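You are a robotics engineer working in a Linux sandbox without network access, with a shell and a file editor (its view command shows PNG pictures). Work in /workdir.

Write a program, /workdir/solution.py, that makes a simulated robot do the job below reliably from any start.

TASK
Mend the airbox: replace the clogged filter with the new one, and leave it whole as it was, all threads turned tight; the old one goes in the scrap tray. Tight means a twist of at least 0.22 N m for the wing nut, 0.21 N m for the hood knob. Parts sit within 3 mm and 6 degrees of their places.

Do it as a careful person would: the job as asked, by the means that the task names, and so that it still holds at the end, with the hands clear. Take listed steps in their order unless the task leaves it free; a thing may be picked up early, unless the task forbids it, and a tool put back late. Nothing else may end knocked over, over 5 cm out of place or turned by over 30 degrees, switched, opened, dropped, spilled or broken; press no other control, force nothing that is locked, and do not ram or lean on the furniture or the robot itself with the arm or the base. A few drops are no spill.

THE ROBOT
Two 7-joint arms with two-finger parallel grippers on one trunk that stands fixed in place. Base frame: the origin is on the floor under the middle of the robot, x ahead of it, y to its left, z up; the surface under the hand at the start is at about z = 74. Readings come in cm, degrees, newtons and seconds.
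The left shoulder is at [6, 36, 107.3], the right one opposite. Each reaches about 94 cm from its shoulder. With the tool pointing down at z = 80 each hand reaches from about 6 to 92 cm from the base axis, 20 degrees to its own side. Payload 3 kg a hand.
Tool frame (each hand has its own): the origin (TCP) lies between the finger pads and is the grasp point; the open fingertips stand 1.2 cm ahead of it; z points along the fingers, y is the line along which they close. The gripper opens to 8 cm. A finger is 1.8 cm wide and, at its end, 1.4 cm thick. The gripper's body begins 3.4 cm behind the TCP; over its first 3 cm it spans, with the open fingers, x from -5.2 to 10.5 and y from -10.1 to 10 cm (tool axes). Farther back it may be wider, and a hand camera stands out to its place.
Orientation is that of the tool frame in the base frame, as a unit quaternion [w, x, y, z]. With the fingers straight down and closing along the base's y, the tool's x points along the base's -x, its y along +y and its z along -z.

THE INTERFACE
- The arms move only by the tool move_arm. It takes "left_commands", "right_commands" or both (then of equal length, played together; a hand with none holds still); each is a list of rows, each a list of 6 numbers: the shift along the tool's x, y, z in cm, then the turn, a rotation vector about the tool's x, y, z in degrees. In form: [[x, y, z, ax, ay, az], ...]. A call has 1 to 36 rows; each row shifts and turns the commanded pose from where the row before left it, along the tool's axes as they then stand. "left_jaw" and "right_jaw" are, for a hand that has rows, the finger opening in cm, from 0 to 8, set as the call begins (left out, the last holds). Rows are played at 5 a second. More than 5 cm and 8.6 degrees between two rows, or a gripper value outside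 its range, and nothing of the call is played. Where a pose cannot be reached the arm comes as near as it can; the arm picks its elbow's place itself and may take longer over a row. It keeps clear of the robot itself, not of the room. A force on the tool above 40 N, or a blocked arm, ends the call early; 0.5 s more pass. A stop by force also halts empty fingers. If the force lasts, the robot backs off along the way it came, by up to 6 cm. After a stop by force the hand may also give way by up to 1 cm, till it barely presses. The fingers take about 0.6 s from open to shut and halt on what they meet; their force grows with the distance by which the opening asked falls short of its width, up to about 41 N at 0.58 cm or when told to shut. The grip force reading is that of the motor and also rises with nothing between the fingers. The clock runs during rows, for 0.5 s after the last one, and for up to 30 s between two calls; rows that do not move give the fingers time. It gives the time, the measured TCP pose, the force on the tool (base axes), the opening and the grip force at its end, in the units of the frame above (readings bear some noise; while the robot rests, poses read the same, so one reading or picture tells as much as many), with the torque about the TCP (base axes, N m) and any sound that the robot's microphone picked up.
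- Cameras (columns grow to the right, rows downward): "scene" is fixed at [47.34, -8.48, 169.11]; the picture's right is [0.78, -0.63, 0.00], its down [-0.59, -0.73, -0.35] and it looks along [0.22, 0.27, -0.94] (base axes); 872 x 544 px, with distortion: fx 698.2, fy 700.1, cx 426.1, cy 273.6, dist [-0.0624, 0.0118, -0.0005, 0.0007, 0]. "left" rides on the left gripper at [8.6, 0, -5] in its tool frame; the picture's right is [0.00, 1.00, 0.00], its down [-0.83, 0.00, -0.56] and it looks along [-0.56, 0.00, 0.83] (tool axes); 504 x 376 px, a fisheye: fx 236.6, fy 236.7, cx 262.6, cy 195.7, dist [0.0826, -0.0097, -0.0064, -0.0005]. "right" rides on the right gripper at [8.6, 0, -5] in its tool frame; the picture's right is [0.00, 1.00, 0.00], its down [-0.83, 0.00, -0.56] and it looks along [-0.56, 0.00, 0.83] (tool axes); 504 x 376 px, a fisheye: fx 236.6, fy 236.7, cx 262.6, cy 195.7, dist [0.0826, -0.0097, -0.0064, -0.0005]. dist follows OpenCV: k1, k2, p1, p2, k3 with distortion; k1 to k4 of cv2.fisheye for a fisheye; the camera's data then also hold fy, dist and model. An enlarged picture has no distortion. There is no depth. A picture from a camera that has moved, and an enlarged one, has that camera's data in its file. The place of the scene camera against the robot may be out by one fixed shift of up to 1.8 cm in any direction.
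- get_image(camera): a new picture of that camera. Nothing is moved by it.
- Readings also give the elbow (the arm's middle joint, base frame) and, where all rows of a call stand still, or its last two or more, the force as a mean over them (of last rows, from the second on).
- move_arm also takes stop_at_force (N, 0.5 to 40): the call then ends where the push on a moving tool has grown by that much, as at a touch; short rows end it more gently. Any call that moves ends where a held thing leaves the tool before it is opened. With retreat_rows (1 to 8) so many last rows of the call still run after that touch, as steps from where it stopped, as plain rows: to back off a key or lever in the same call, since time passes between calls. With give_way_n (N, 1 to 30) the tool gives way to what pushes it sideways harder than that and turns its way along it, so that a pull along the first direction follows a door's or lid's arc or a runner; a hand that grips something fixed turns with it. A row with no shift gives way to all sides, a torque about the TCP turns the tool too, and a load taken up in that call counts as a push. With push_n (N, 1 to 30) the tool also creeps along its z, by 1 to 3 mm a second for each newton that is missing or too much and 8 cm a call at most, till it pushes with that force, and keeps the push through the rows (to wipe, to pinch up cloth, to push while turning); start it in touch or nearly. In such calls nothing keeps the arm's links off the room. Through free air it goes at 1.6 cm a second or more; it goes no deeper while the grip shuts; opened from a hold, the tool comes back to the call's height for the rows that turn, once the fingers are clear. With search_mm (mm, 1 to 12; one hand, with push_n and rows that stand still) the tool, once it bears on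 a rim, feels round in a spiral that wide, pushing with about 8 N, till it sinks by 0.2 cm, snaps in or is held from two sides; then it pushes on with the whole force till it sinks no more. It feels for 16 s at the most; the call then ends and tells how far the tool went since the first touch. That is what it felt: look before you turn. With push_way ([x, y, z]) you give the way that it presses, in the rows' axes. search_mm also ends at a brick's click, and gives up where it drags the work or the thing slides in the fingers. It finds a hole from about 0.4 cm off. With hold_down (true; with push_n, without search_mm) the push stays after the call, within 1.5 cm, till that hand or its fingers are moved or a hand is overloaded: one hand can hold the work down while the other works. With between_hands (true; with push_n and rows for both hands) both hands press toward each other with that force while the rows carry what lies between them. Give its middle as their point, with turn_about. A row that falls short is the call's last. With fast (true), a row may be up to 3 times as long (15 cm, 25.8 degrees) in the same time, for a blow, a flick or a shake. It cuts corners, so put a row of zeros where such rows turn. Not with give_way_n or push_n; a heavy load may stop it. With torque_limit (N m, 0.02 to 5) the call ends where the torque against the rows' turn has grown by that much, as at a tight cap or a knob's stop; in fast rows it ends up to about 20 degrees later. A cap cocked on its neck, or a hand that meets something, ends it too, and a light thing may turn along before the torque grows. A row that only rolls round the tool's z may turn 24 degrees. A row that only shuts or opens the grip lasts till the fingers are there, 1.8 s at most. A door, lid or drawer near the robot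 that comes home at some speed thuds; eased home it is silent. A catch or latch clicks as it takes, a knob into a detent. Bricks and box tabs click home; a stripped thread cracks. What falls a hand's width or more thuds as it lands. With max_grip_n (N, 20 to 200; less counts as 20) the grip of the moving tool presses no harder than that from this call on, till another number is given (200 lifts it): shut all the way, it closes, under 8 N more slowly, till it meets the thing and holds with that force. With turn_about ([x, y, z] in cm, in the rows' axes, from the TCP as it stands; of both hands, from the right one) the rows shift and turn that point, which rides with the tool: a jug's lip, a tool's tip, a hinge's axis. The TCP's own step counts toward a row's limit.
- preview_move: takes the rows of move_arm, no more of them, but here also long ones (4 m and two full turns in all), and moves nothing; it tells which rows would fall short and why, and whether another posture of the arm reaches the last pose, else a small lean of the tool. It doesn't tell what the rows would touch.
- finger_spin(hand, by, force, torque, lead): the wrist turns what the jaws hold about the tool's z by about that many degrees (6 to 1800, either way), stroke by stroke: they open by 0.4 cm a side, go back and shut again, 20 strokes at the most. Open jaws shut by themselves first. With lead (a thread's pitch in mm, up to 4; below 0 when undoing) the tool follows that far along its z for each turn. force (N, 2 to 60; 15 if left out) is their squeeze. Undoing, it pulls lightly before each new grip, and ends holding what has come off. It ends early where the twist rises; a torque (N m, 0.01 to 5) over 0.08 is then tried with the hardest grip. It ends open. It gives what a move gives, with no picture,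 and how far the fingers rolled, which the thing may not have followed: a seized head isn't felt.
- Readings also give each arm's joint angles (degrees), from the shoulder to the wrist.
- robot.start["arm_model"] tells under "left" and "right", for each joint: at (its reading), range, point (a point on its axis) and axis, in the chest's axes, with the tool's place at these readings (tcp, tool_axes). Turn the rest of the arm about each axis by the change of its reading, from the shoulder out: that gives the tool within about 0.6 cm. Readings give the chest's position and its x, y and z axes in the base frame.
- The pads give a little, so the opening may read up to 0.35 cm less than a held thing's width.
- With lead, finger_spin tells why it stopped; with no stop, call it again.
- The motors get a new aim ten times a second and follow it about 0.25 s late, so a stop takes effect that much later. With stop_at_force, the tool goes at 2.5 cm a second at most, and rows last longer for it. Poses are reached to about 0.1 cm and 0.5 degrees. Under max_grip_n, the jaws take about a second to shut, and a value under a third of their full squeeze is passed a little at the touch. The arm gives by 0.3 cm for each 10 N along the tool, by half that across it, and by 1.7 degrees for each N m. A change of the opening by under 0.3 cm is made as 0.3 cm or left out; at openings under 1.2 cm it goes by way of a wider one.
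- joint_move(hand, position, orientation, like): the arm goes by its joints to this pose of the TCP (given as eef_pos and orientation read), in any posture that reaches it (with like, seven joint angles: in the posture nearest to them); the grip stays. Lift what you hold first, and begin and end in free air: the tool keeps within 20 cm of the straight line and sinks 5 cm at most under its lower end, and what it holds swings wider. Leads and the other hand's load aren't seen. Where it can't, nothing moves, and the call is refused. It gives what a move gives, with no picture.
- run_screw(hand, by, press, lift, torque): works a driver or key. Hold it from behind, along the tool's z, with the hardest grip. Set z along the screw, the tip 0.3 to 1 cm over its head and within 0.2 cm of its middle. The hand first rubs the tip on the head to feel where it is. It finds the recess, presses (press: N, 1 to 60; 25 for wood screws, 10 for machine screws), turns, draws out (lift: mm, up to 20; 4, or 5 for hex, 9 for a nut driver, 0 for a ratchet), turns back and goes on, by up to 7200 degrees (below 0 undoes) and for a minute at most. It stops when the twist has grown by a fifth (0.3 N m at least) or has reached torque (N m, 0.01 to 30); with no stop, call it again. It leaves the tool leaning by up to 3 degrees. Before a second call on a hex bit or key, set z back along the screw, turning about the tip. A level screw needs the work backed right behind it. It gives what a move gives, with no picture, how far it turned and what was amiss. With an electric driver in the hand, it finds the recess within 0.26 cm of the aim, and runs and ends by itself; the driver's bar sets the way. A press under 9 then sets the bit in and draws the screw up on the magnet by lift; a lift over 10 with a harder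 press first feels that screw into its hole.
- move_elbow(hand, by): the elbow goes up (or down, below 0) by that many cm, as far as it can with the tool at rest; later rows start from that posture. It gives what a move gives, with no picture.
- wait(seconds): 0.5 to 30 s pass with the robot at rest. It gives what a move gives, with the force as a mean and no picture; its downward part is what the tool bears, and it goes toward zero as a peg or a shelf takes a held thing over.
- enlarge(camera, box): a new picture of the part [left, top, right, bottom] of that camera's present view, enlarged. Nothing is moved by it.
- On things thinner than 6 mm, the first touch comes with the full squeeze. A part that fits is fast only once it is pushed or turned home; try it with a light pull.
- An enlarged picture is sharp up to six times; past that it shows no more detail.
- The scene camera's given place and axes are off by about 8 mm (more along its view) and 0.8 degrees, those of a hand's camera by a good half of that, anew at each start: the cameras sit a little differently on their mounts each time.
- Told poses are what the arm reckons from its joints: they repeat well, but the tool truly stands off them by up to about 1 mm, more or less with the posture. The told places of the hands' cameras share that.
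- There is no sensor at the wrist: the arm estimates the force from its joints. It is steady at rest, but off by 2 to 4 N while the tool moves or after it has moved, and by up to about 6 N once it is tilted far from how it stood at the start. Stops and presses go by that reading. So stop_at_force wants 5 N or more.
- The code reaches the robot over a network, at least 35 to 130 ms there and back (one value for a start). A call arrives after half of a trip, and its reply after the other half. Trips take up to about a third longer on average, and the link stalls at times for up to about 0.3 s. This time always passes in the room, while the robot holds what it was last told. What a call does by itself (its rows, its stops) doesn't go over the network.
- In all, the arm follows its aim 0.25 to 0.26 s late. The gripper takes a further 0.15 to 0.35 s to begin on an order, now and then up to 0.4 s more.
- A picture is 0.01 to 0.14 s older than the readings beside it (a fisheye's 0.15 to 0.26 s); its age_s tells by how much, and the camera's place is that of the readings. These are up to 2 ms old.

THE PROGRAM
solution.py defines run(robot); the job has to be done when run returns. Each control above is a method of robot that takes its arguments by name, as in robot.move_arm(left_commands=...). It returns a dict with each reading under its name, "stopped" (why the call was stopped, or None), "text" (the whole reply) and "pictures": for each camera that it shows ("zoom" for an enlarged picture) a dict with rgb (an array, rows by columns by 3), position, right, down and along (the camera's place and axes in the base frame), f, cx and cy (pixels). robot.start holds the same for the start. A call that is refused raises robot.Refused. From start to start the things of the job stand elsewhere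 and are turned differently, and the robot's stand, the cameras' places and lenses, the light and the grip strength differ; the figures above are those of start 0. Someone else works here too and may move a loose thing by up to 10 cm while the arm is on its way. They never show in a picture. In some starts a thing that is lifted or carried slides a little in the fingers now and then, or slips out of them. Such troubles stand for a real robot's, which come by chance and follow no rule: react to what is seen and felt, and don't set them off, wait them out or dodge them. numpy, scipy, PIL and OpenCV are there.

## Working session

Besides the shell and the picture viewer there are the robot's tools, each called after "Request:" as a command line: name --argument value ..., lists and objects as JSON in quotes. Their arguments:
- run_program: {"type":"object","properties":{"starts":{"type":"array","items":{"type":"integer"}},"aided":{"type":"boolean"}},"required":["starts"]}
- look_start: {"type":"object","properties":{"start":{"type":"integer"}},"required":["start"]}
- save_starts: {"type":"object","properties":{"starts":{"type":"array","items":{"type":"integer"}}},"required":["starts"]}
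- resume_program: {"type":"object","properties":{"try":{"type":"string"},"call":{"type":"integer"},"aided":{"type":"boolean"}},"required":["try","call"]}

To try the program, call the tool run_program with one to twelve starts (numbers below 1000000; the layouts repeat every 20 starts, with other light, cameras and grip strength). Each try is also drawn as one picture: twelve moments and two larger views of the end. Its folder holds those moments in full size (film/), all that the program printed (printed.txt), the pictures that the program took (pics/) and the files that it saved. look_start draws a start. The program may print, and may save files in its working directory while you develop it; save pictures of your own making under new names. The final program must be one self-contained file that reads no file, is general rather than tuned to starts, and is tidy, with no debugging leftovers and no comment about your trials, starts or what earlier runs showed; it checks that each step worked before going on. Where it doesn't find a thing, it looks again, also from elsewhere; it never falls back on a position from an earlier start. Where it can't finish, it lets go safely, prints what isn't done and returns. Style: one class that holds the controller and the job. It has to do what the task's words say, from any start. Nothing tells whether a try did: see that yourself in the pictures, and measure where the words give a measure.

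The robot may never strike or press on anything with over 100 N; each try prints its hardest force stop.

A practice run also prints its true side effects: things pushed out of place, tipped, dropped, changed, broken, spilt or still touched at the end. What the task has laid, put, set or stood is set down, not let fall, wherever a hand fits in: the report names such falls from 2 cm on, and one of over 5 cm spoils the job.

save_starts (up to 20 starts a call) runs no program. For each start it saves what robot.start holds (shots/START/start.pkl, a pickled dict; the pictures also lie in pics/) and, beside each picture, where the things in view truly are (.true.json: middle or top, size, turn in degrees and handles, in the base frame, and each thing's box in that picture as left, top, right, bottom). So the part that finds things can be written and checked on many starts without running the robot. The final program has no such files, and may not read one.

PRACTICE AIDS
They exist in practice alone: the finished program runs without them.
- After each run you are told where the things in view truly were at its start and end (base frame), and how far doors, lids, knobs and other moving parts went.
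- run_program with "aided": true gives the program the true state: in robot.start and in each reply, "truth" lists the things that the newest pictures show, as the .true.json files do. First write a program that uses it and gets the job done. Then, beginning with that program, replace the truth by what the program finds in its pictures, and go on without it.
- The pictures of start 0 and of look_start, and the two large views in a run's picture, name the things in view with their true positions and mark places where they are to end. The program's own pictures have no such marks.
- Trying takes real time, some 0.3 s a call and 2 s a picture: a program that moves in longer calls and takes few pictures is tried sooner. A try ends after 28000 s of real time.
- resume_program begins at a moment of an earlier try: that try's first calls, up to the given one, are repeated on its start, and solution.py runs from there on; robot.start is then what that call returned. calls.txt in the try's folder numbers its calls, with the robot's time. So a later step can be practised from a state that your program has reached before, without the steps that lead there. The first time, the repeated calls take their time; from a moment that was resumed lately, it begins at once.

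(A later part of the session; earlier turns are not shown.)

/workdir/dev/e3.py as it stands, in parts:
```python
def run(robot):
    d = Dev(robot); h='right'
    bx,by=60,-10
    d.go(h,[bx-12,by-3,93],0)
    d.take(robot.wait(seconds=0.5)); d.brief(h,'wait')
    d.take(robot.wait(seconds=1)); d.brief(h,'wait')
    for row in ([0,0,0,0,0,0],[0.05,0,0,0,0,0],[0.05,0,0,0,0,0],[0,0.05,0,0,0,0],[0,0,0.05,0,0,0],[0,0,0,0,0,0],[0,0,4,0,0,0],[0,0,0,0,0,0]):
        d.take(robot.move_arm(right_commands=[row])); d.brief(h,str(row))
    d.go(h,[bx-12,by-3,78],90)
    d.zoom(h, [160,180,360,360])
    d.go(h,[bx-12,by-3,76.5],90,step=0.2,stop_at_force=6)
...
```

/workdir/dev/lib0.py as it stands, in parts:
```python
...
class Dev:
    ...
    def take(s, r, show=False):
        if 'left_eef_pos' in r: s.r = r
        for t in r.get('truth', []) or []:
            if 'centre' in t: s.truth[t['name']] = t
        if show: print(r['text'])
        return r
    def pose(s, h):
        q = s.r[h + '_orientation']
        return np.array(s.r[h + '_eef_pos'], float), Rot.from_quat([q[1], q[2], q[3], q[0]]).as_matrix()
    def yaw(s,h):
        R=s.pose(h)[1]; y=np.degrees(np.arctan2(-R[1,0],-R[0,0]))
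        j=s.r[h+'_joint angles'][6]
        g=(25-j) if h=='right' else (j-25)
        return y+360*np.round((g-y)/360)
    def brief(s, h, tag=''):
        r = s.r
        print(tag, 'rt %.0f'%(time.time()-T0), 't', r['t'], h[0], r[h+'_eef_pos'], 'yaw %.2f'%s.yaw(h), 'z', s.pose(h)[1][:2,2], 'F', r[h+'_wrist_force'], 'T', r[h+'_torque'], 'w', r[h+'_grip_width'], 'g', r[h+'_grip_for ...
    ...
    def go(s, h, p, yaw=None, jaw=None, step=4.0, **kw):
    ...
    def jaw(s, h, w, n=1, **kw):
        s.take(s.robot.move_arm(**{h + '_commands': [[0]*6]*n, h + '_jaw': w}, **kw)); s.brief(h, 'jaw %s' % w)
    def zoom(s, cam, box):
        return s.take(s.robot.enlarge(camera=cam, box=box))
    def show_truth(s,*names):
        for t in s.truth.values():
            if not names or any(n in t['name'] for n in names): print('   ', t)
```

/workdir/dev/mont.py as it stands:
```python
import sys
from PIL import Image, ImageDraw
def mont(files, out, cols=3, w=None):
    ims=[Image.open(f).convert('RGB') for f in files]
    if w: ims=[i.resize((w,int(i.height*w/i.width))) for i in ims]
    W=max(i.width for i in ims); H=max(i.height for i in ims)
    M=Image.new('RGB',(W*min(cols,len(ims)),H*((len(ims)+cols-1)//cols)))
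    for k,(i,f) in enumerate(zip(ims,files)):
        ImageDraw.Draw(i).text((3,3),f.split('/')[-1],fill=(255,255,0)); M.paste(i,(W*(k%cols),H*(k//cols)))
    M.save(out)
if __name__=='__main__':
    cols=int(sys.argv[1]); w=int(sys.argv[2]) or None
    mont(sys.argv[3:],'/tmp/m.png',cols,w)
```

View /tmp/m.png

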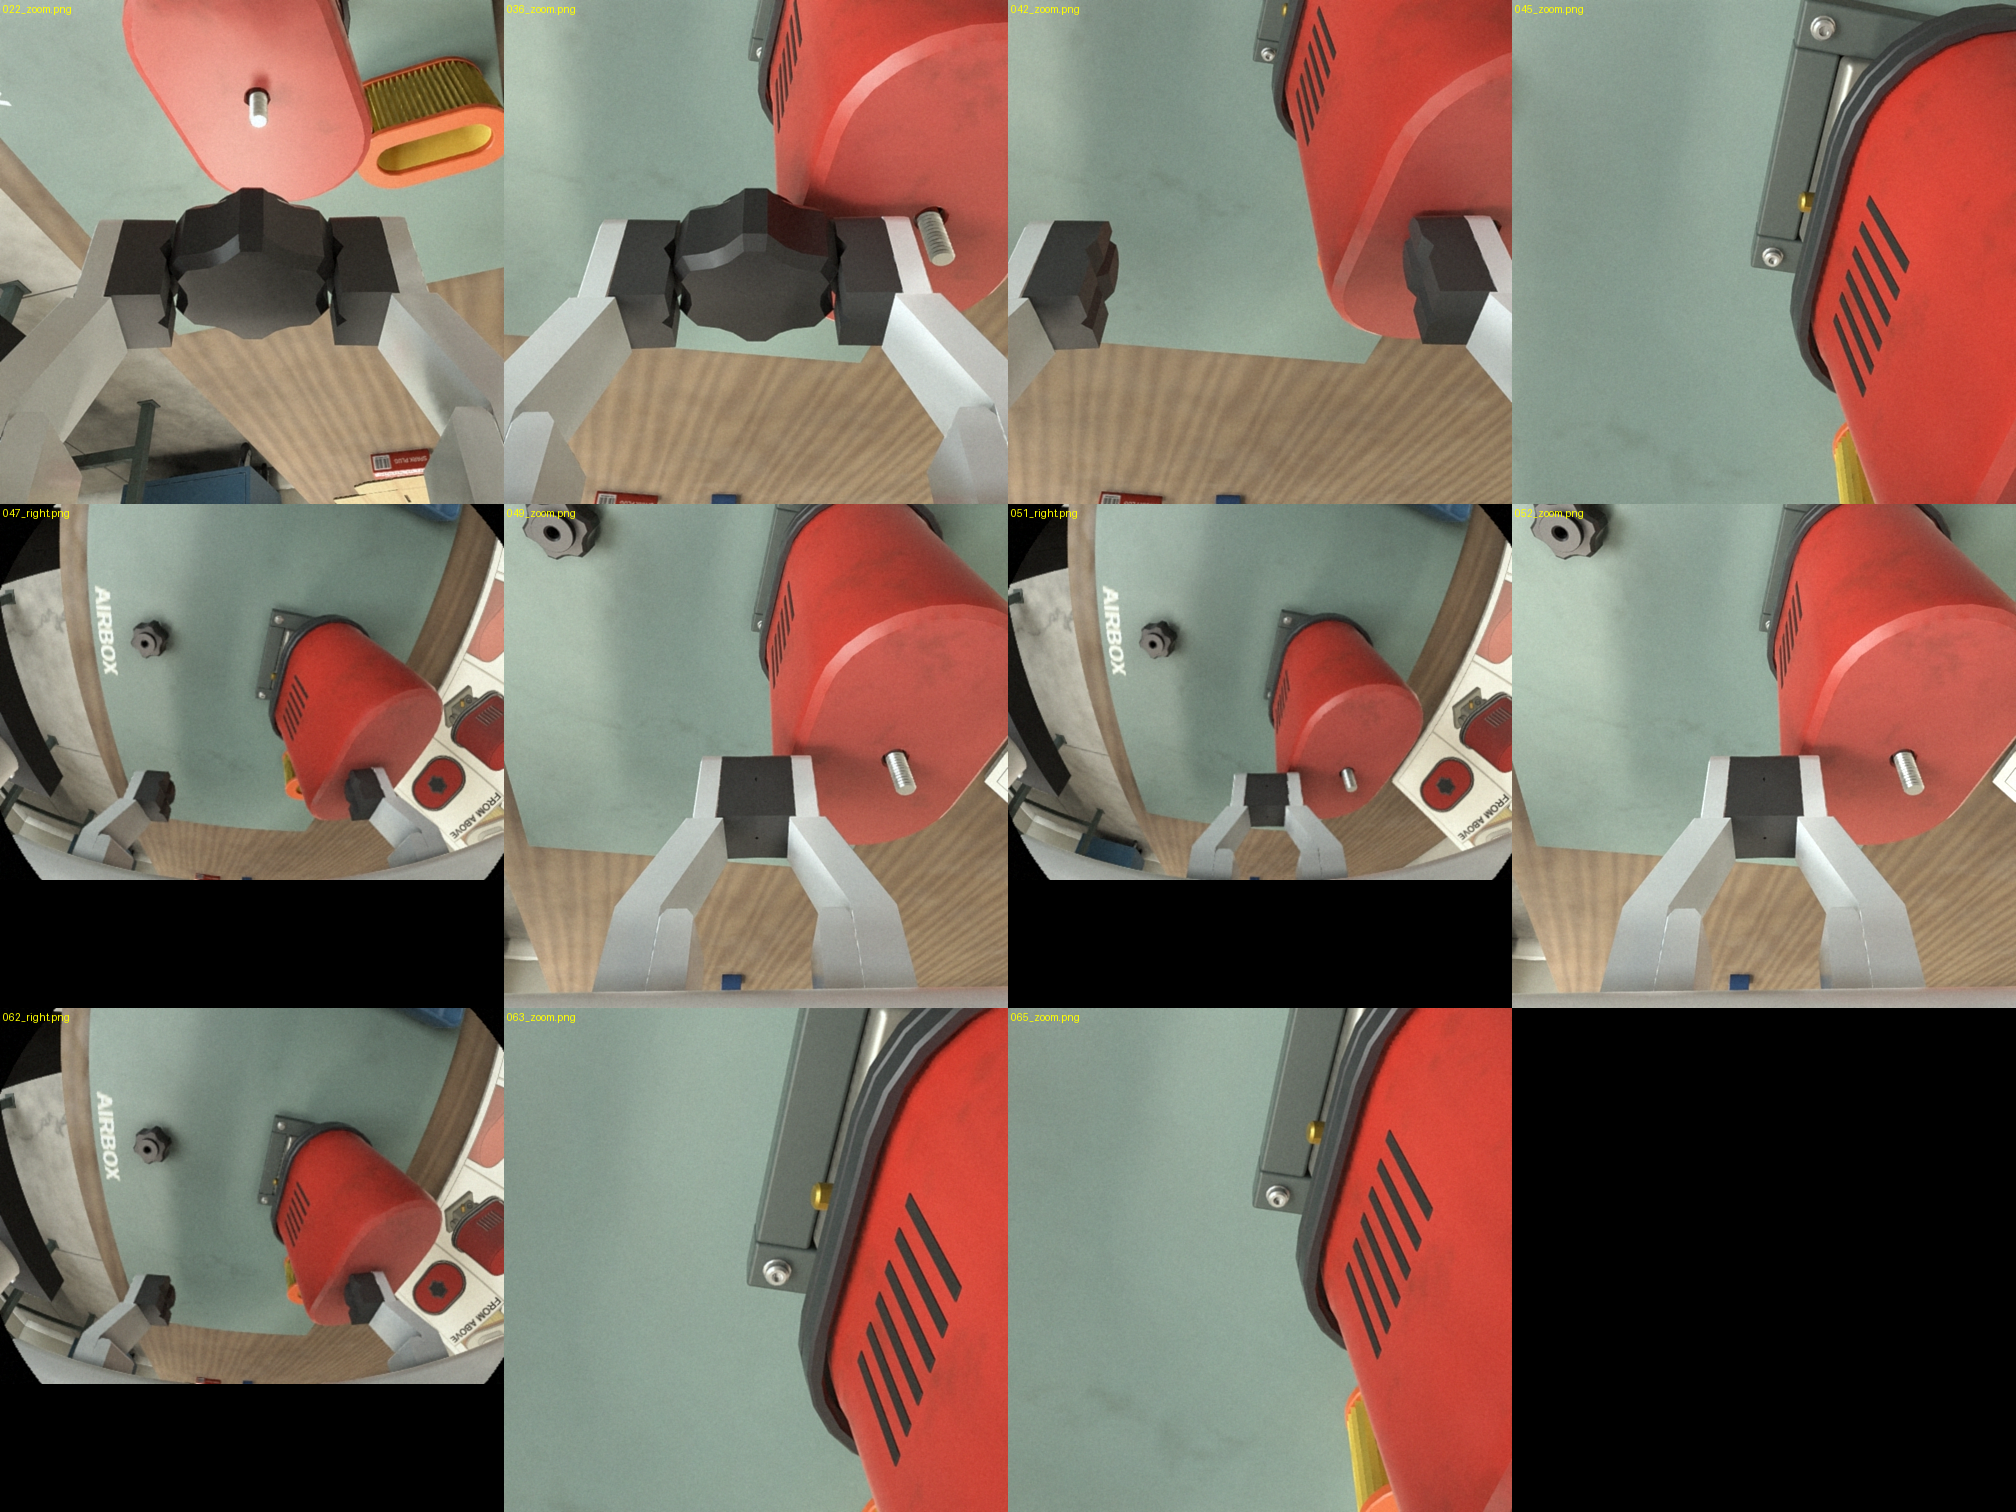

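```bash
cd /workdir; sed -i 's/^    bx,by=60,-10$/    bx,by=60,-10\n    d.jaw(h,0,max_grip_n=200)/' dev/e3.py; cat dev/lib0.py dev/e3.py > solution.py
```

```text
(no output)
```

Request:
resume_program --try "004_start5" --call 15 --aided true

```text
start 5: the program ran to its end; ended at 244 s after 37 calls; force stops 0; side effects: none; picture: runs/007_start5/film.png
truly, at the start (base frame, cm): new filter middle [65.3, -22.0, 77.7], turned -179.0 degrees; red airbox hood middle [60.0, -10.0, 83.5], turned -90.0 degrees; hood knob middle [60.0, -10.0, 88.4], turned -90.0 degrees; scrap tray top [62.5, 11.5, 75.8], turned -90.0 degrees; airbox base middle [60.0, -10.0, 81.9], turned -90.0 degrees; airbox board middle [55.5, -10.0, 75.2], turned -90.0 degrees; scrap tray middle [62.5, 11.5, 76.8], turned -90.0 degrees
truly, at the end (base frame, cm): new filter middle [65.3, -22.0, 77.7], turned -179.0 degrees; filter retaining plate middle [60.0, -10.0, 84.6], turned -90.0 degrees; red airbox hood middle [48.0, -1.9, 79.3], turned -90.0 degrees; wing nut middle [60.0, -10.0, 86.1], turned -90.0 degrees; hood knob middle [47.8, -13.0, 76.3], turned -98.0 degrees; clogged filter middle [59.9, -9.9, 81.9], turned -90.0 degrees; scrap tray top [62.5, 11.5, 75.8], turned -90.0 degrees; airbox base middle [60.0, -10.0, 81.9], turned -90.0 degrees; airbox board middle [55.5, -10.0, 75.2], turned -90.0 degrees; scrap tray middle [62.5, 11.5, 76.8], turned -90.0 degrees; airbox leaflet middle [87.1, -5.4, 87.3], turned -87.0 degrees
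z [0. 0.] F [-1.3, 0.5, 0.5] T [-0.09, -0.13, 0.03] w 5.8 g 18.7 j7 -43.2  
go [48.  -2.  82.3] rt 36 t 234.6 r [48.0, -1.9, 82.2] yaw 89.92 z [0. 0.] F [0.7, 2.9, -0.5] T [-0.25, 0.25, -0.31] w 5.8 g 18.5 j7 -27.0  
go [48 -2 81] rt 37 t 236.6 r [48.1, -1.87, 81.61] yaw 89.92 z [-0.001  0.001] F [-1.6, 2.2, 0.7] T [-0.19, -0.12, -0.18] w 5.77 g 18.3 j7 -26.5 stopped in row 7 (right hand): the force on the tool changed by as much as was asked; the commanded pose now lies on the row's line, as far along as the tool got 
jaw 8 rt 39 t 237.7 r [48.02, -1.91, 81.57] yaw 89.92 z [-0.001  0.001] F [-1.0, 0.9, -0.4] T [-0.07, -0.08, -0.2] w 7.98 g 0.1 j7 -26.5  
go [48 -2 95] rt 39 t 239.2 r [47.95, -1.92, 94.98] yaw 89.92 z [-0.001  0.001] F [-0.4, 2.5, -0.5] T [-0.23, -0.16, -0.08] w 7.98 g 0.0 j7 -40.6  
go [ 60 -10  95] rt 40 t 240.6 r [60.14, -10.02, 95.13] yaw 90.16 z [-0.001  0.001] F [-1.1, 2.0, 2.2] T [-0.24, -0.29, -0.04] w 7.98 g 0.0 j7 -50.9  
go [ 60 -10  93] rt 42 t 243.7 r [59.99, -9.96, 92.9] yaw 0.00 z [ 0.008 -0.004] F [0.3, 0.9, 0.0] T [-0.06, -0.08, 0.14] w 7.98 g 0.1 j7 35.6  
    {'name': 'new filter', 'centre': [65.3, -22.0, 77.7], 'size': [8.2, 4.4, 4.6], 'yaw': -179.0, 'tilt': 0, 'foot_top_z': [75.4, 80.0]}
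    {'name': 'filter retaining plate', 'centre': [60.0, -10.0, 84.6], 'size': [7.4, 4.2, 1.6], 'yaw': -90.0, 'tilt': 0, 'foot_top_z': [83.8, 85.4]}
    {'name': 'red airbox hood', 'centre': [48.0, -1.9, 79.3], 'size': [9.8, 5.8, 7.9], 'yaw': -90.0, 'tilt': 0, 'foot_top_z': [75.4, 83.3]}
    {'name': 'wing nut', 'centre': [60.0, -10.0, 86.1], 'size': [3.4, 1.5, 1.5], 'yaw': -90.0, 'tilt': 0, 'foot_top_z': [85.4, 86.9]}
    {'name': 'hood knob', 'centre': [47.8, -13.0, 76.3], 'size': [3.1, 3.1, 1.8], 'yaw': -98.0, 'tilt': 0, 'foot_top_z': [75.4, 77.2]}
    {'name': 'airbox base', 'centre': [60.0, -10.0, 81.9], 'size': [10.7, 6.7, 13.0], 'yaw': -90.0, 'tilt': 0, 'foot_top_z': [75.4, 88.4]}
    {'name': 'airbox board', 'centre': [55.5, -10.0, 75.2], 'size': [64.0, 30.0, 2.4], 'yaw': -90.0, 'tilt': 0, 'foot_top_z': [74.0, 76.4]}
    {'name': 'scrap tray', 'centre': [62.5, 11.5, 76.8], 'size': [14.0, 11.0, 2.8], 'yaw': -90.0, 'tilt': 0, 'foot_top_z': [75.4, 78.2]}
    {'name': 'airbox leaflet', 'centre': [87.1, -5.4, 87.3], 'size': [42.0, 19.3, 26.5], 'yaw': -87.0, 'tilt': 0, 'foot_top_z': [74.0, 100.5]}
    {'name': 'clogged filter', 'centre': [59.9, -9.9, 81.9], 'size': [8.2, 4.4, 4.6], 'yaw': -90.0, 'tilt': 0, 'foot_top_z': [79.6, 84.2]}
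```

```bash
cd /workdir; head -50 runs/007_start5/printed.txt | cut -c1-260; ls runs/007_start5/pics
```

```text
jaw 0 rt 2 t 201.9 r [59.79, -9.91, 93.17] yaw 250.05 z [-0.    -0.003] F [-2.5, 0.5, -0.2] T [0.11, -0.29, -0.06] w 2.99 g 35.6 j7 -204.9  
go [ 48 -13  93] rt 7 t 208.9 r [48.06, -13.04, 92.82] yaw 0.46 z [-0.002 -0.002] F [1.9, 1.2, 0.9] T [-0.1, 0.33, 0.17] w 2.96 g 34.6 j7 29.2  
wait rt 8 t 209.9 r [48.07, -13.05, 92.82] yaw 0.46 z [-0.002 -0.002] F [2.0, 1.2, 1.0] T [-0.1, 0.34, 0.15] w 2.96 g 34.6 j7 29.1  
wait rt 10 t 211.5 r [48.07, -13.05, 92.82] yaw 0.46 z [-0.002 -0.002] F [2.0, 1.2, 0.9] T [-0.13, 0.34, 0.13] w 2.96 g 34.6 j7 29.1  
[0, 0, 0, 0, 0, 0] rt 11 t 212.2 r [48.07, -13.05, 92.82] yaw 0.46 z [-0.002 -0.002] F [1.9, 1.2, 0.9] T [-0.11, 0.33, 0.15] w 2.96 g 34.5 j7 29.1  
[0.05, 0, 0, 0, 0, 0] rt 12 t 213.0 r [47.98, -13.1, 92.82] yaw 0.46 z [-0.002 -0.002] F [1.1, 0.3, 0.0] T [0.01, 0.24, 0.14] w 2.96 g 34.6 j7 29.0  
[0.05, 0, 0, 0, 0, 0] rt 13 t 213.7 r [47.98, -13.09, 92.81] yaw 0.46 z [-0.002 -0.002] F [1.1, 0.3, 0.0] T [0.0, 0.22, 0.14] w 2.96 g 34.4 j7 29.0  
[0, 0.05, 0, 0, 0, 0] rt 13 t 214.5 r [47.93, -13.02, 92.8] yaw 0.46 z [-0.002 -0.002] F [-0.5, 0.1, -0.4] T [-0.02, 0.05, 0.1] w 2.96 g 34.7 j7 29.1  
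[0, 0, 0.05, 0, 0, 0] rt 14 t 215.3 r [47.93, -13.02, 92.8] yaw 0.46 z [-0.002 -0.002] F [-0.6, 0.0, -0.4] T [-0.02, 0.05, 0.14] w 2.96 g 34.7 j7 29.1  
[0, 0, 0, 0, 0, 0] rt 15 t 216.0 r [47.93, -13.02, 92.8] yaw 0.46 z [-0.002 -0.002] F [-0.5, 0.0, -0.4] T [-0.02, 0.08, 0.12] w 2.96 g 34.4 j7 29.1  
[0, 0, 4, 0, 0, 0] rt 16 t 216.8 r [47.93, -12.95, 88.85] yaw 0.46 z [ 0.    -0.002] F [-1.5, 2.3, 1.1] T [-0.35, -0.2, -0.08] w 2.96 g 34.4 j7 32.9  
[0, 0, 0, 0, 0, 0] rt 16 t 217.5 r [47.93, -12.99, 88.81] yaw 0.46 z [-0.002 -0.002] F [-2.0, 1.8, 0.9] T [-0.27, -0.21, -0.12] w 2.96 g 34.3 j7 32.9  
go [ 48 -13  78] rt 20 t 220.5 r [48.0, -12.95, 78.04] yaw 89.35 z [0.004 0.007] F [-2.3, 1.8, 1.0] T [-0.07, -0.14, -0.12] w 2.96 g 34.2 j7 -33.6  
go [ 48.  -13.   76.5] rt 23 t 222.0 r [47.99, -12.99, 77.62] yaw 89.84 z [0.    0.003] F [-1.6, 0.0, 1.5] T [0.03, -0.09, -0.05] w 2.96 g 34.3 j7 -33.6 stopped in row 5 (right hand): the force on the tool changed by as much as was asked; the commanded pose no
jaw 6 rt 24 t 223.2 r [47.97, -13.0, 77.61] yaw 90.16 z [0.001 0.001] F [-1.9, -1.1, 2.3] T [0.14, -0.08, -0.06] w 5.95 g 0.0 j7 -33.9  
{'name': 'hood knob', 'centre': [47.8, -13.0, 76.3], 'size': [3.1, 3.1, 1.8], 'yaw': -98.0, 'tilt': 0, 'foot_top_z': [75.4, 77.2]}
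go [ 48 -13  95] rt 27 t 224.8 r [48.12, -12.99, 94.94] yaw 90.32 z [-0.007 -0.001] F [-1.5, 1.4, -0.8] T [0.1, -0.31, -0.09] w 5.95 g 0.0 j7 -63.1  
go [ 60 -10  95] rt 27 t 226.3 r [60.05, -10.08, 95.01] yaw 89.84 z [ 0.004 -0.007] F [-1.6, 0.8, -0.2] T [-0.18, -0.25, -0.22] w 7.96 g 0.0 j7 -50.2  
go [ 60.  -10.   85.7] rt 28 t 227.6 r [59.97, -9.93, 85.83] yaw 89.92 z [0.001 0.001] F [-0.3, 2.1, 0.0] T [-0.12, -0.1, -0.09] w 7.96 g 0.0 j7 -45.0  
jaw 0 rt 30 t 229.4 r [59.99, -9.93, 85.79] yaw 89.92 z [0.003 0.003] F [0.1, 0.6, 0.2] T [0.02, -0.1, -0.08] w 5.82 g 18.2 j7 -45.0  
go [ 60 -10  97] rt 33 t 231.6 r [60.03, -10.04, 96.98] yaw 89.92 z [-0.006  0.   ] F [-1.1, 1.5, -1.9] T [-0.07, -0.14, -0.06] w 5.8 g 19.0 j7 -51.6  
go [48 -2 97] rt 35 t 233.1 r [47.96, -2.02, 97.02] yaw 89.92 z [0. 0.] F [-1.3, 0.5, 0.5] T [-0.09, -0.13, 0.03] w 5.8 g 18.7 j7 -43.2  
go [48.  -2.  82.3] rt 36 t 234.6 r [48.0, -1.9, 82.2] yaw 89.92 z [0. 0.] F [0.7, 2.9, -0.5] T [-0.25, 0.25, -0.31] w 5.8 g 18.5 j7 -27.0  
go [48 -2 81] rt 37 t 236.6 r [48.1, -1.87, 81.61] yaw 89.92 z [-0.001  0.001] F [-1.6, 2.2, 0.7] T [-0.19, -0.12, -0.18] w 5.77 g 18.3 j7 -26.5 stopped in row 7 (right hand): the force on the tool changed by as much as was asked; the commanded pose now lies o
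jaw 8 rt 39 t 237.7 r [48.02, -1.91, 81.57] yaw 89.92 z [-0.001  0.001] F [-1.0, 0.9, -0.4] T [-0.07, -0.08, -0.2] w 7.98 g 0.1 j7 -26.5  
go [48 -2 95] rt 39 t 239.2 r [47.95, -1.92, 94.98] yaw 89.92 z [-0.001  0.001] F [-0.4, 2.5, -0.5] T [-0.23, -0.16, -0.08] w 7.98 g 0.0 j7 -40.6  
go [ 60 -10  95] rt 40 t 240.6 r [60.14, -10.02, 95.13] yaw 90.16 z [-0.001  0.001] F [-1.1, 2.0, 2.2] T [-0.24, -0.29, -0.04] w 7.98 g 0.0 j7 -50.9  
go [ 60 -10  93] rt 42 t 243.7 r [59.99, -9.96, 92.9] yaw 0.00 z [ 0.008 -0.004] F [0.3, 0.9, 0.0] T [-0.06, -0.08, 0.14] w 7.98 g 0.1 j7 35.6  
    {'name': 'new filter', 'centre': [65.3, -22.0, 77.7], 'size': [8.2, 4.4, 4.6], 'yaw': -179.0, 'tilt': 0, 'foot_top_z': [75.4, 80.0]}
    {'name': 'filter retaining plate', 'centre': [60.0, -10.0, 84.6], 'size': [7.4, 4.2, 1.6], 'yaw': -90.0, 'tilt': 0, 'foot_top_z': [83.8, 85.4]}
    {'name': 'red airbox hood', 'centre': [48.0, -1.9, 79.3], 'size': [9.8, 5.8, 7.9], 'yaw': -90.0, 'tilt': 0, 'foot_top_z': [75.4, 83.3]}
    {'name': 'wing nut', 'centre': [60.0, -10.0, 86.1], 'size': [3.4, 1.5, 1.5], 'yaw': -90.0, 'tilt': 0, 'foot_top_z': [85.4, 86.9]}
    {'name': 'hood knob', 'centre': [47.8, -13.0, 76.3], 'size': [3.1, 3.1, 1.8], 'yaw': -98.0, 'tilt': 0, 'foot_top_z': [75.4, 77.2]}
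    {'name': 'airbox base', 'centre': [60.0, -10.0, 81.9], 'size': [10.7, 6.7, 13.0], 'yaw': -90.0, 'tilt': 0, 'foot_top_z': [75.4, 88.4]}
    {'name': 'airbox board', 'centre': [55.5, -10.0, 75.2], 'size': [64.0, 30.0, 2.4], 'yaw': -90.0, 'tilt': 0, 'foot_top_z': [74.0, 76.4]}
    {'name': 'scrap tray', 'centre': [62.5, 11.5, 76.8], 'size': [14.0, 11.0, 2.8], 'yaw': -90.0, 'tilt': 0, 'foot_top_z': [75.4, 78.2]}
    {'name': 'airbox leaflet', 'centre': [87.1, -5.4, 87.3], 'size': [42.0, 19.3, 26.5], 'yaw': -87.0, 'tilt': 0, 'foot_top_z': [74.0, 100.5]}
    {'name': 'clogged filter', 'centre': [59.9, -9.9, 81.9], 'size': [8.2, 4.4, 4.6], 'yaw': -90.0, 'tilt': 0, 'foot_top_z': [79.6, 84.2]}
023_zoom.json
023_zoom.png
038_zoom.json
038_zoom.png
042_zoom.json
042_zoom.png
045_zoom.json
045_zoom.png
047_right.json
047_right.png
049_zoom.json
049_zoom.png
051_right.json
051_right.png
052_zoom.json
052_zoom.png
060_right.json
060_right.png
061_zoom.json
061_zoom.png
063_zoom.json
063_zoom.png
```

```bash
cd /workdir; python3 dev/mont.py 3 0 runs/007_start5/pics/{045_zoom,049_zoom,052_zoom,060_right,061_zoom,063_zoom}.png
```

```text
(no output)
```

View /tmp/m.png

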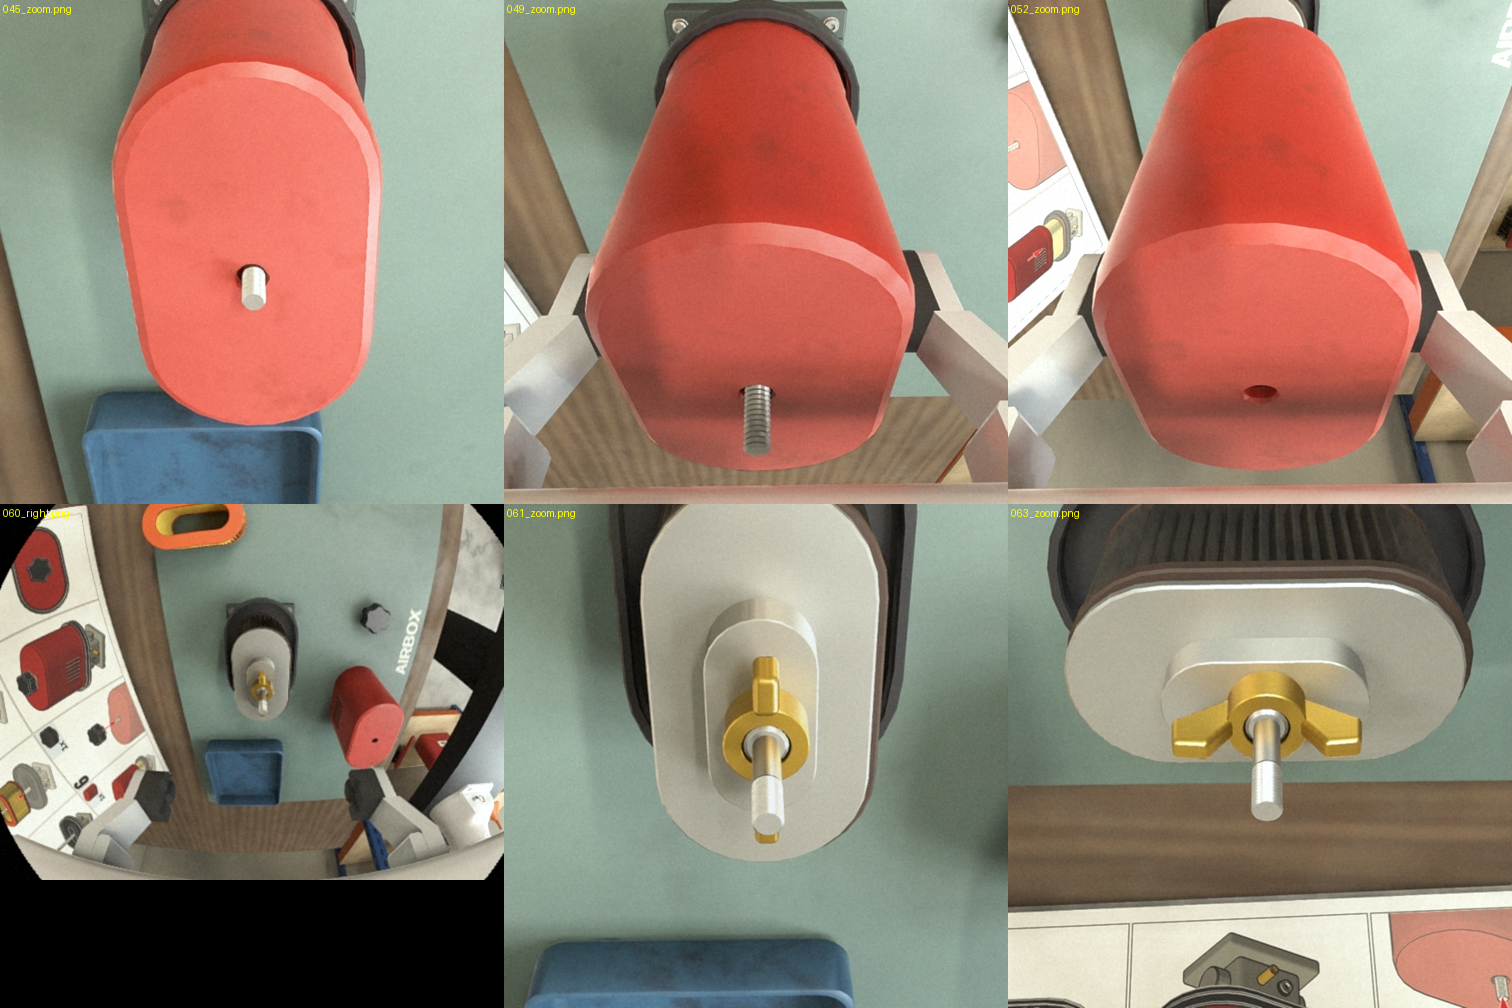

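```bash
cd /workdir; tail -2 runs/007_start5/calls.txt; cat > dev/e4.py <<'EOF'
def roll(d,h,deg,dz=0,n=None,**kw):
    n=n or int(np.ceil(abs(deg)/22.6))
    d.take(d.robot.move_arm(**{h+'_commands':[[0,0,-dz/n,0,0,-deg/n]]*n},**kw)); d.brief(h,'roll %s'%deg)
def run(robot):
    d = Dev(robot); h='right'
    bx,by=60,-10
    z=86.85
    d.go(h,[bx,by,89],0,jaw=5)
    d.go(h,[bx,by,z],0)
    d.go(h,[bx,by,z],0)
    d.jaw(h,0,max_grip_n=200)
    d.zoom(h, [190,210,330,350])
    for k in range(10): roll(d,h,2)
    roll(d,h,160,0.05)
    d.show_truth('wing','base')
    for i in range(9):
        d.jaw(h,5)
        d.go(h,d.pose(h)[0]*[0,0,1]+[bx,by,0],d.yaw(h)) if 0 else None
        roll(d,h,-180)
        d.jaw(h,0)
        roll(d,h,180,0.05)
        d.zoom(h, [190,210,330,350])
        d.show_truth('wing','base')
EOF
cat dev/lib0.py dev/e4.py > solution.py
```

```text
51 243.7 s move_arm
52 243.7 s enlarge
```

Request:
resume_program --try "007_start5" --call 52 --aided true

```text
start 5: the program ran to its end; ended at 323 s after 61 calls; force stops 0; side effects: air nut is still touched; picture: runs/008_start5/film.png
truly, at the start (base frame, cm): new filter middle [65.3, -22.0, 77.7], turned -179.0 degrees; red airbox hood middle [60.0, -10.0, 83.5], turned -90.0 degrees; hood knob middle [60.0, -10.0, 88.4], turned -90.0 degrees; scrap tray top [62.5, 11.5, 75.8], turned -90.0 degrees; airbox base middle [60.0, -10.0, 81.9], turned -90.0 degrees; airbox board middle [55.5, -10.0, 75.2], turned -90.0 degrees; scrap tray middle [62.5, 11.5, 76.8], turned -90.0 degrees
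truly, at the end (base frame, cm): new filter middle [65.3, -22.0, 77.7], turned -179.0 degrees; filter retaining plate middle [60.1, -10.0, 84.6], turned -89.0 degrees; red airbox hood middle [48.0, -2.0, 79.3], turned -88.0 degrees; wing nut middle [60.1, -10.0, 86.6], turned -90.0 degrees; hood knob middle [47.8, -13.0, 76.3], turned -98.0 degrees; clogged filter middle [60.1, -9.9, 81.9], turned -90.0 degrees; scrap tray top [62.5, 11.5, 75.8], turned -90.0 degrees; airbox base middle [60.1, -10.0, 81.9], turned -89.0 degrees; airbox board middle [55.5, -10.0, 75.2], turned -90.0 degrees; scrap tray middle [62.5, 11.5, 76.8], turned -90.0 degrees; airbox leaflet middle [87.1, -5.4, 87.3], turned -87.0 degrees
2.9 r [60.11, -10.06, 87.36] yaw 179.66 z [0.008 0.004] F [-0.5, 1.1, -0.6] T [-0.25, -0.05, -0.11] w 4.99 g 0.0 j7 -124.5  
roll -180 rt 121 t 305.0 r [60.04, -10.07, 87.33] yaw -0.92 z [0.006 0.002] F [1.0, 0.3, -0.3] T [-0.11, 0.02, -0.12] w 4.99 g 0.0 j7 39.0  
jaw 0 rt 123 t 306.7 r [60.03, -10.04, 87.34] yaw -0.11 z [ 0.006 -0.   ] F [-1.2, 1.2, -0.1] T [-0.23, -0.13, -0.1] w 3.28 g 36.5 j7 38.4  
roll 180 rt 127 t 308.9 r [60.06, -10.03, 87.42] yaw 179.66 z [0.01  0.004] F [-1.0, 1.1, -0.1] T [-0.09, -0.2, -0.12] w 3.28 g 36.8 j7 -124.5  
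    {'name': 'wing nut', 'centre': [60.1, -10.0, 86.5], 'size': [3.4, 1.5, 1.5], 'yaw': -90.0, 'tilt': 0, 'foot_top_z': [85.7, 87.2]}
    {'name': 'airbox base', 'centre': [60.0, -10.0, 81.9], 'size': [10.7, 6.7, 13.0], 'yaw': -89.0, 'tilt': 0, 'foot_top_z': [75.4, 88.5]}
jaw 5 rt 129 t 309.9 r [60.08, -10.05, 87.42] yaw 179.66 z [0.006 0.002] F [-0.6, -1.8, 2.0] T [0.09, -0.18, -0.15] w 4.99 g 0.0 j7 -124.6  
roll -180 rt 131 t 312.1 r [60.1, -10.1, 87.42] yaw -0.46 z [ 0.004 -0.   ] F [-1.5, 1.3, -0.4] T [-0.13, -0.06, -0.1] w 4.99 g 0.1 j7 38.2  
jaw 0 rt 133 t 313.9 r [60.11, -10.01, 87.41] yaw -0.23 z [ 0.004 -0.   ] F [-1.0, 1.7, -0.4] T [-0.1, -0.02, -0.1] w 3.3 g 36.8 j7 38.0  
roll 180 rt 137 t 316.1 r [60.11, -10.07, 87.49] yaw 180.00 z [0.006 0.004] F [-0.4, 4.3, -2.0] T [-0.01, -0.2, -0.11] w 3.3 g 36.8 j7 -125.1  
    {'name': 'wing nut', 'centre': [60.2, -10.1, 86.5], 'size': [3.4, 1.5, 1.5], 'yaw': 90.0, 'tilt': 1, 'foot_top_z': [85.8, 87.3]}
    {'name': 'airbox base', 'centre': [60.1, -10.0, 81.9], 'size': [10.7, 6.7, 13.0], 'yaw': -89.0, 'tilt': 1, 'foot_top_z': [75.4, 88.5]}
jaw 5 rt 139 t 317.3 r [60.11, -10.07, 87.5] yaw 179.88 z [0.006 0.004] F [-1.4, 2.8, -0.9] T [-0.29, -0.3, -0.1] w 4.99 g 0.0 j7 -125.0  
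roll -180 rt 141 t 319.5 r [60.08, -10.1, 87.52] yaw -0.80 z [ 0.008 -0.002] F [-2.2, 1.0, 0.7] T [0.12, -0.18, -0.05] w 4.99 g 0.0 j7 39.2  
jaw 0 rt 142 t 321.1 r [60.08, -10.06, 87.51] yaw -0.34 z [ 0.006 -0.002] F [-2.0, 0.7, 0.6] T [0.13, -0.27, -0.12] w 3.28 g 36.7 j7 38.7  
roll 180 rt 146 t 323.3 r [60.07, -9.96, 87.58] yaw 179.89 z [0.006 0.002] F [-3.6, 1.1, -0.4] T [0.37, -0.46, 0.21] w 3.28 g 36.9 j7 -124.8  
    {'name': 'wing nut', 'centre': [60.1, -10.0, 86.6], 'size': [3.4, 1.5, 1.5], 'yaw': -90.0, 'tilt': 1, 'foot_top_z': [85.8, 87.3]}
    {'name': 'airbox base', 'centre': [60.1, -10.0, 81.9], 'size': [10.7, 6.7, 13.0], 'yaw': -89.0, 'tilt': 1, 'foot_top_z': [75.4, 88.5]}
```

```bash
cd /workdir; sed "s/'size': \[[^]]*\], //" runs/008_start5/printed.txt | cut -c1-200 | grep -v '^jaw 5'; ls runs/008_start5/pics/*png
```

```text
go [ 60 -10  89] rt 35 t 244.9 r [60.01, -9.94, 88.97] yaw 0.11 z [-0.004 -0.   ] F [0.0, -0.4, 1.9] T [0.13, -0.19, 0.0] w 5.49 g 0.0 j7 36.6  
go [ 60.   -10.    86.85] rt 35 t 245.7 r [59.95, -10.01, 86.95] yaw 0.11 z [-0.004 -0.   ] F [-0.3, 3.3, 1.4] T [-0.33, -0.18, -0.03] w 4.99 g 0.1 j7 37.5  
go [ 60.   -10.    86.85] rt 36 t 246.4 r [60.05, -10.09, 86.81] yaw 0.00 z [ 0.008 -0.004] F [0.1, 1.2, 0.9] T [-0.25, -0.14, -0.04] w 4.99 g 0.0 j7 38.1  
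jaw 0 rt 37 t 248.1 r [60.04, -10.05, 86.81] yaw -0.46 z [ 0.008 -0.006] F [1.5, 1.5, 1.6] T [-0.22, 0.02, -0.12] w 3.28 g 36.4 j7 38.6  
roll 2 rt 39 t 248.9 r [60.09, -10.08, 86.81] yaw 1.15 z [ 0.006 -0.004] F [2.0, 1.9, 0.4] T [-0.34, 0.1, -0.35] w 3.28 g 36.9 j7 37.0  
roll 2 rt 40 t 249.7 r [60.09, -10.07, 86.81] yaw 3.32 z [ 0.006 -0.004] F [0.7, 0.8, -0.7] T [-0.07, -0.04, -0.23] w 3.28 g 36.2 j7 35.1  
roll 2 rt 41 t 250.4 r [60.09, -10.06, 86.81] yaw 5.16 z [ 0.008 -0.004] F [-0.6, 1.0, -1.4] T [-0.09, -0.19, -0.18] w 3.28 g 37.0 j7 33.3  
roll 2 rt 42 t 251.2 r [60.09, -10.05, 86.81] yaw 7.45 z [ 0.008 -0.003] F [0.6, 1.8, 0.0] T [-0.13, 0.02, -0.26] w 3.28 g 36.5 j7 31.3  
roll 2 rt 43 t 251.9 r [60.09, -10.05, 86.81] yaw 9.29 z [ 0.008 -0.003] F [0.0, 0.6, 0.0] T [-0.05, -0.03, -0.15] w 3.28 g 36.9 j7 29.6  
roll 2 rt 44 t 252.7 r [60.09, -10.04, 86.81] yaw 11.25 z [ 0.008 -0.003] F [-1.2, 0.1, 0.0] T [0.01, -0.15, -0.18] w 3.28 g 36.3 j7 27.8  
roll 2 rt 45 t 253.5 r [60.09, -10.03, 86.8] yaw 13.21 z [ 0.008 -0.003] F [-1.3, 0.3, 0.8] T [0.02, -0.15, -0.09] w 3.28 g 36.8 j7 26.9  
roll 2 rt 46 t 254.2 r [60.09, -10.02, 86.8] yaw 15.40 z [ 0.009 -0.005] F [-1.2, 1.1, 0.4] T [-0.11, -0.07, -0.03] w 3.28 g 36.7 j7 24.9  
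roll 2 rt 47 t 255.0 r [60.08, -10.03, 86.81] yaw 17.61 z [ 0.009 -0.003] F [0.8, 1.7, 0.8] T [-0.27, 0.14, -0.06] w 3.28 g 36.8 j7 22.8  
roll 2 rt 48 t 255.8 r [60.08, -10.02, 86.8] yaw 19.45 z [ 0.009 -0.005] F [0.9, 2.1, 0.7] T [-0.23, 0.16, 0.06] w 3.28 g 37.4 j7 21.2  
roll 160 rt 52 t 257.9 r [60.1, -10.0, 86.86] yaw 179.88 z [0.008 0.008] F [-2.2, 1.8, -0.4] T [0.12, 0.02, -0.17] w 3.28 g 36.3 j7 -124.6  
    {'name': 'wing nut', 'centre': [60.2, -10.0, 86.2], 'yaw': 90.0, 'tilt': 1, 'foot_top_z': [85.5, 87.0]}
    {'name': 'airbox base', 'centre': [60.1, -10.0, 81.9], 'yaw': -89.0, 'tilt': 1, 'foot_top_z': [75.4, 88.5]}
roll -180 rt 54 t 261.3 r [60.04, -10.04, 86.83] yaw -0.57 z [0.004 0.002] F [0.4, 0.3, -1.8] T [-0.03, -0.07, -0.08] w 4.99 g 0.0 j7 38.8  
jaw 0 rt 57 t 263.0 r [60.06, -10.05, 86.85] yaw -0.46 z [ 0.006 -0.   ] F [1.9, 0.8, -0.2] T [-0.01, 0.08, -0.02] w 3.3 g 36.5 j7 38.7  
roll 180 rt 63 t 265.2 r [60.09, -10.01, 86.93] yaw 179.77 z [0.008 0.002] F [-0.3, 2.4, 1.0] T [-0.07, 0.19, -0.14] w 3.3 g 36.6 j7 -124.2  
    {'name': 'wing nut', 'centre': [60.1, -10.0, 86.2], 'yaw': -90.0, 'tilt': 1, 'foot_top_z': [85.5, 87.0]}
    {'name': 'airbox base', 'centre': [60.1, -10.0, 81.9], 'yaw': -89.0, 'tilt': 1, 'foot_top_z': [75.4, 88.5]}
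roll -180 rt 67 t 268.6 r [60.08, -10.02, 86.94] yaw -0.34 z [ 0.004 -0.006] F [-3.1, 3.1, 0.2] T [-0.38, -0.35, -0.1] w 4.99 g 0.1 j7 38.3  
jaw 0 rt 69 t 270.2 r [60.08, -10.01, 86.96] yaw -0.34 z [ 0.006 -0.008] F [-2.1, 2.8, 0.2] T [-0.34, -0.26, -0.11] w 3.3 g 37.0 j7 38.5  
roll 180 rt 76 t 272.4 r [60.08, -10.03, 87.06] yaw 180.23 z [0.004 0.008] F [-2.4, 3.9, -2.2] T [-0.01, -0.2, -0.14] w 3.3 g 36.6 j7 -125.5  
    {'name': 'wing nut', 'centre': [60.2, -10.0, 86.3], 'yaw': 90.0, 'tilt': 1, 'foot_top_z': [85.5, 87.0]}
    {'name': 'airbox base', 'centre': [60.1, -10.0, 81.9], 'yaw': -89.0, 'tilt': 1, 'foot_top_z': [75.4, 88.5]}
roll -180 rt 80 t 275.9 r [60.07, -10.1, 87.01] yaw -0.34 z [ 0.006 -0.002] F [-0.8, 0.5, 0.2] T [-0.08, -0.1, 0.22] w 5.02 g 0.1 j7 38.2  
jaw 0 rt 81 t 277.5 r [60.07, -10.04, 87.05] yaw -0.23 z [ 0.006 -0.002] F [-0.6, -0.2, 0.0] T [0.03, -0.05, 0.21] w 3.3 g 36.7 j7 38.2  
roll 180 rt 86 t 279.8 r [60.07, -10.0, 87.1] yaw 179.77 z [0.006 0.002] F [-0.4, -0.1, -0.9] T [0.3, -0.06, 0.07] w 3.3 g 37.0 j7 -124.8  
    {'name': 'wing nut', 'centre': [60.1, -10.0, 86.3], 'yaw': -90.0, 'tilt': 0, 'foot_top_z': [85.6, 87.1]}
    {'name': 'airbox base', 'centre': [60.1, -10.0, 81.9], 'yaw': -89.0, 'tilt': 0, 'foot_top_z': [75.4, 88.5]}
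roll -180 rt 90 t 283.2 r [60.04, -10.05, 87.18] yaw -0.34 z [0.004 0.002] F [0.8, 0.8, 0.2] T [-0.16, -0.07, 0.0] w 4.99 g 0.1 j7 38.4  
jaw 0 rt 92 t 284.9 r [60.09, -10.01, 87.17] yaw -0.34 z [0.004 0.002] F [-1.0, 2.0, -0.3] T [-0.19, -0.4, 0.06] w 3.3 g 36.9 j7 38.4  
roll 180 rt 96 t 287.0 r [60.1, -9.99, 87.24] yaw 179.89 z [0.006 0.002] F [-0.7, 1.4, -2.6] T [0.05, -0.19, -0.1] w 3.3 g 36.9 j7 -124.8  
    {'name': 'wing nut', 'centre': [60.2, -10.0, 86.4], 'yaw': 90.0, 'tilt': 1, 'foot_top_z': [85.6, 87.1]}
    {'name': 'airbox base', 'centre': [60.1, -10.0, 81.9], 'yaw': -89.0, 'tilt': 1, 'foot_top_z': [75.4, 88.5]}
roll -180 rt 100 t 290.5 r [60.07, -10.0, 87.21] yaw -0.34 z [ 0.004 -0.   ] F [0.0, -0.2, -0.2] T [0.01, 0.06, -0.14] w 4.99 g 0.2 j7 38.8  
jaw 0 rt 103 t 292.2 r [60.09, -9.99, 87.25] yaw -0.34 z [ 0.004 -0.002] F [-1.1, 0.0, -1.1] T [0.01, -0.03, -0.15] w 3.3 g 37.1 j7 38.9  
roll 180 rt 107 t 294.3 r [60.1, -10.01, 87.3] yaw 179.77 z [0.004 0.002] F [-1.9, 2.9, 1.8] T [-0.39, -0.18, 0.19] w 3.3 g 37.3 j7 -125.0  
    {'name': 'wing nut', 'centre': [60.2, -10.0, 86.4], 'yaw': -90.0, 'tilt': 1, 'foot_top_z': [85.7, 87.2]}
    {'name': 'airbox base', 'centre': [60.1, -10.0, 81.9], 'yaw': -89.0, 'tilt': 1, 'foot_top_z': [75.4, 88.5]}
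roll -180 rt 111 t 297.7 r [60.06, -10.05, 87.29] yaw -0.92 z [ 0.004 -0.   ] F [-0.6, 2.0, -0.5] T [-0.16, 0.05, -0.06] w 4.99 g 0.0 j7 39.2  
jaw 0 rt 112 t 299.4 r [60.08, -10.01, 87.28] yaw -0.46 z [ 0.002 -0.   ] F [-1.6, 1.1, -0.6] T [0.01, -0.16, -0.14] w 3.3 g 36.9 j7 38.8  
roll 180 rt 116 t 301.6 r [60.09, -10.04, 87.34] yaw 179.54 z [0.008 0.004] F [-1.2, 2.1, -0.7] T [-0.24, -0.06, -0.11] w 3.3 g 36.9 j7 -124.4  
    {'name': 'wing nut', 'centre': [60.2, -10.1, 86.5], 'yaw': 90.0, 'tilt': 1, 'foot_top_z': [85.7, 87.2]}
    {'name': 'airbox base', 'centre': [60.1, -10.0, 81.9], 'yaw': -90.0, 'tilt': 1, 'foot_top_z': [75.4, 88.5]}
roll -180 rt 121 t 305.0 r [60.04, -10.07, 87.33] yaw -0.92 z [0.006 0.002] F [1.0, 0.3, -0.3] T [-0.11, 0.02, -0.12] w 4.99 g 0.0 j7 39.0  
jaw 0 rt 123 t 306.7 r [60.03, -10.04, 87.34] yaw -0.11 z [ 0.006 -0.   ] F [-1.2, 1.2, -0.1] T [-0.23, -0.13, -0.1] w 3.28 g 36.5 j7 38.4  
roll 180 rt 127 t 308.9 r [60.06, -10.03, 87.42] yaw 179.66 z [0.01  0.004] F [-1.0, 1.1, -0.1] T [-0.09, -0.2, -0.12] w 3.28 g 36.8 j7 -124.5  
    {'name': 'wing nut', 'centre': [60.1, -10.0, 86.5], 'yaw': -90.0, 'tilt': 0, 'foot_top_z': [85.7, 87.2]}
    {'name': 'airbox base', 'centre': [60.0, -10.0, 81.9], 'yaw': -89.0, 'tilt': 0, 'foot_top_z': [75.4, 88.5]}
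roll -180 rt 131 t 312.1 r [60.1, -10.1, 87.42] yaw -0.46 z [ 0.004 -0.   ] F [-1.5, 1.3, -0.4] T [-0.13, -0.06, -0.1] w 4.99 g 0.1 j7 38.2  
jaw 0 rt 133 t 313.9 r [60.11, -10.01, 87.41] yaw -0.23 z [ 0.004 -0.   ] F [-1.0, 1.7, -0.4] T [-0.1, -0.02, -0.1] w 3.3 g 36.8 j7 38.0  
roll 180 rt 137 t 316.1 r [60.11, -10.07, 87.49] yaw 180.00 z [0.006 0.004] F [-0.4, 4.3, -2.0] T [-0.01, -0.2, -0.11] w 3.3 g 36.8 j7 -125.1  
    {'name': 'wing nut', 'centre': [60.2, -10.1, 86.5], 'yaw': 90.0, 'tilt': 1, 'foot_top_z': [85.8, 87.3]}
    {'name': 'airbox base', 'centre': [60.1, -10.0, 81.9], 'yaw': -89.0, 'tilt': 1, 'foot_top_z': [75.4, 88.5]}
roll -180 rt 141 t 319.5 r [60.08, -10.1, 87.52] yaw -0.80 z [ 0.008 -0.002] F [-2.2, 1.0, 0.7] T [0.12, -0.18, -0.05] w 4.99 g 0.0 j7 39.2  
jaw 0 rt 142 t 321.1 r [60.08, -10.06, 87.51] yaw -0.34 z [ 0.006 -0.002] F [-2.0, 0.7, 0.6] T [0.13, -0.27, -0.12] w 3.28 g 36.7 j7 38.7  
roll 180 rt 146 t 323.3 r [60.07, -9.96, 87.58] yaw 179.89 z [0.006 0.002] F [-3.6, 1.1, -0.4] T [0.37, -0.46, 0.21] w 3.28 g 36.9 j7 -124.8  
    {'name': 'wing nut', 'centre': [60.1, -10.0, 86.6], 'yaw': -90.0, 'tilt': 1, 'foot_top_z': [85.8, 87.3]}
    {'name': 'airbox base', 'centre': [60.1, -10.0, 81.9], 'yaw': -89.0, 'tilt': 1, 'foot_top_z': [75.4, 88.5]}
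runs/008_start5/pics/064_zoom.png
runs/008_start5/pics/069_zoom.png
runs/008_start5/pics/087_zoom.png
runs/008_start5/pics/092_zoom.png
runs/008_start5/pics/098_zoom.png
runs/008_start5/pics/103_zoom.png
runs/008_start5/pics/109_zoom.png
runs/008_start5/pics/114_zoom.png
runs/008_start5/pics/120_zoom.png
runs/008_start5/pics/125_zoom.png
runs/008_start5/pics/130_zoom.png
```

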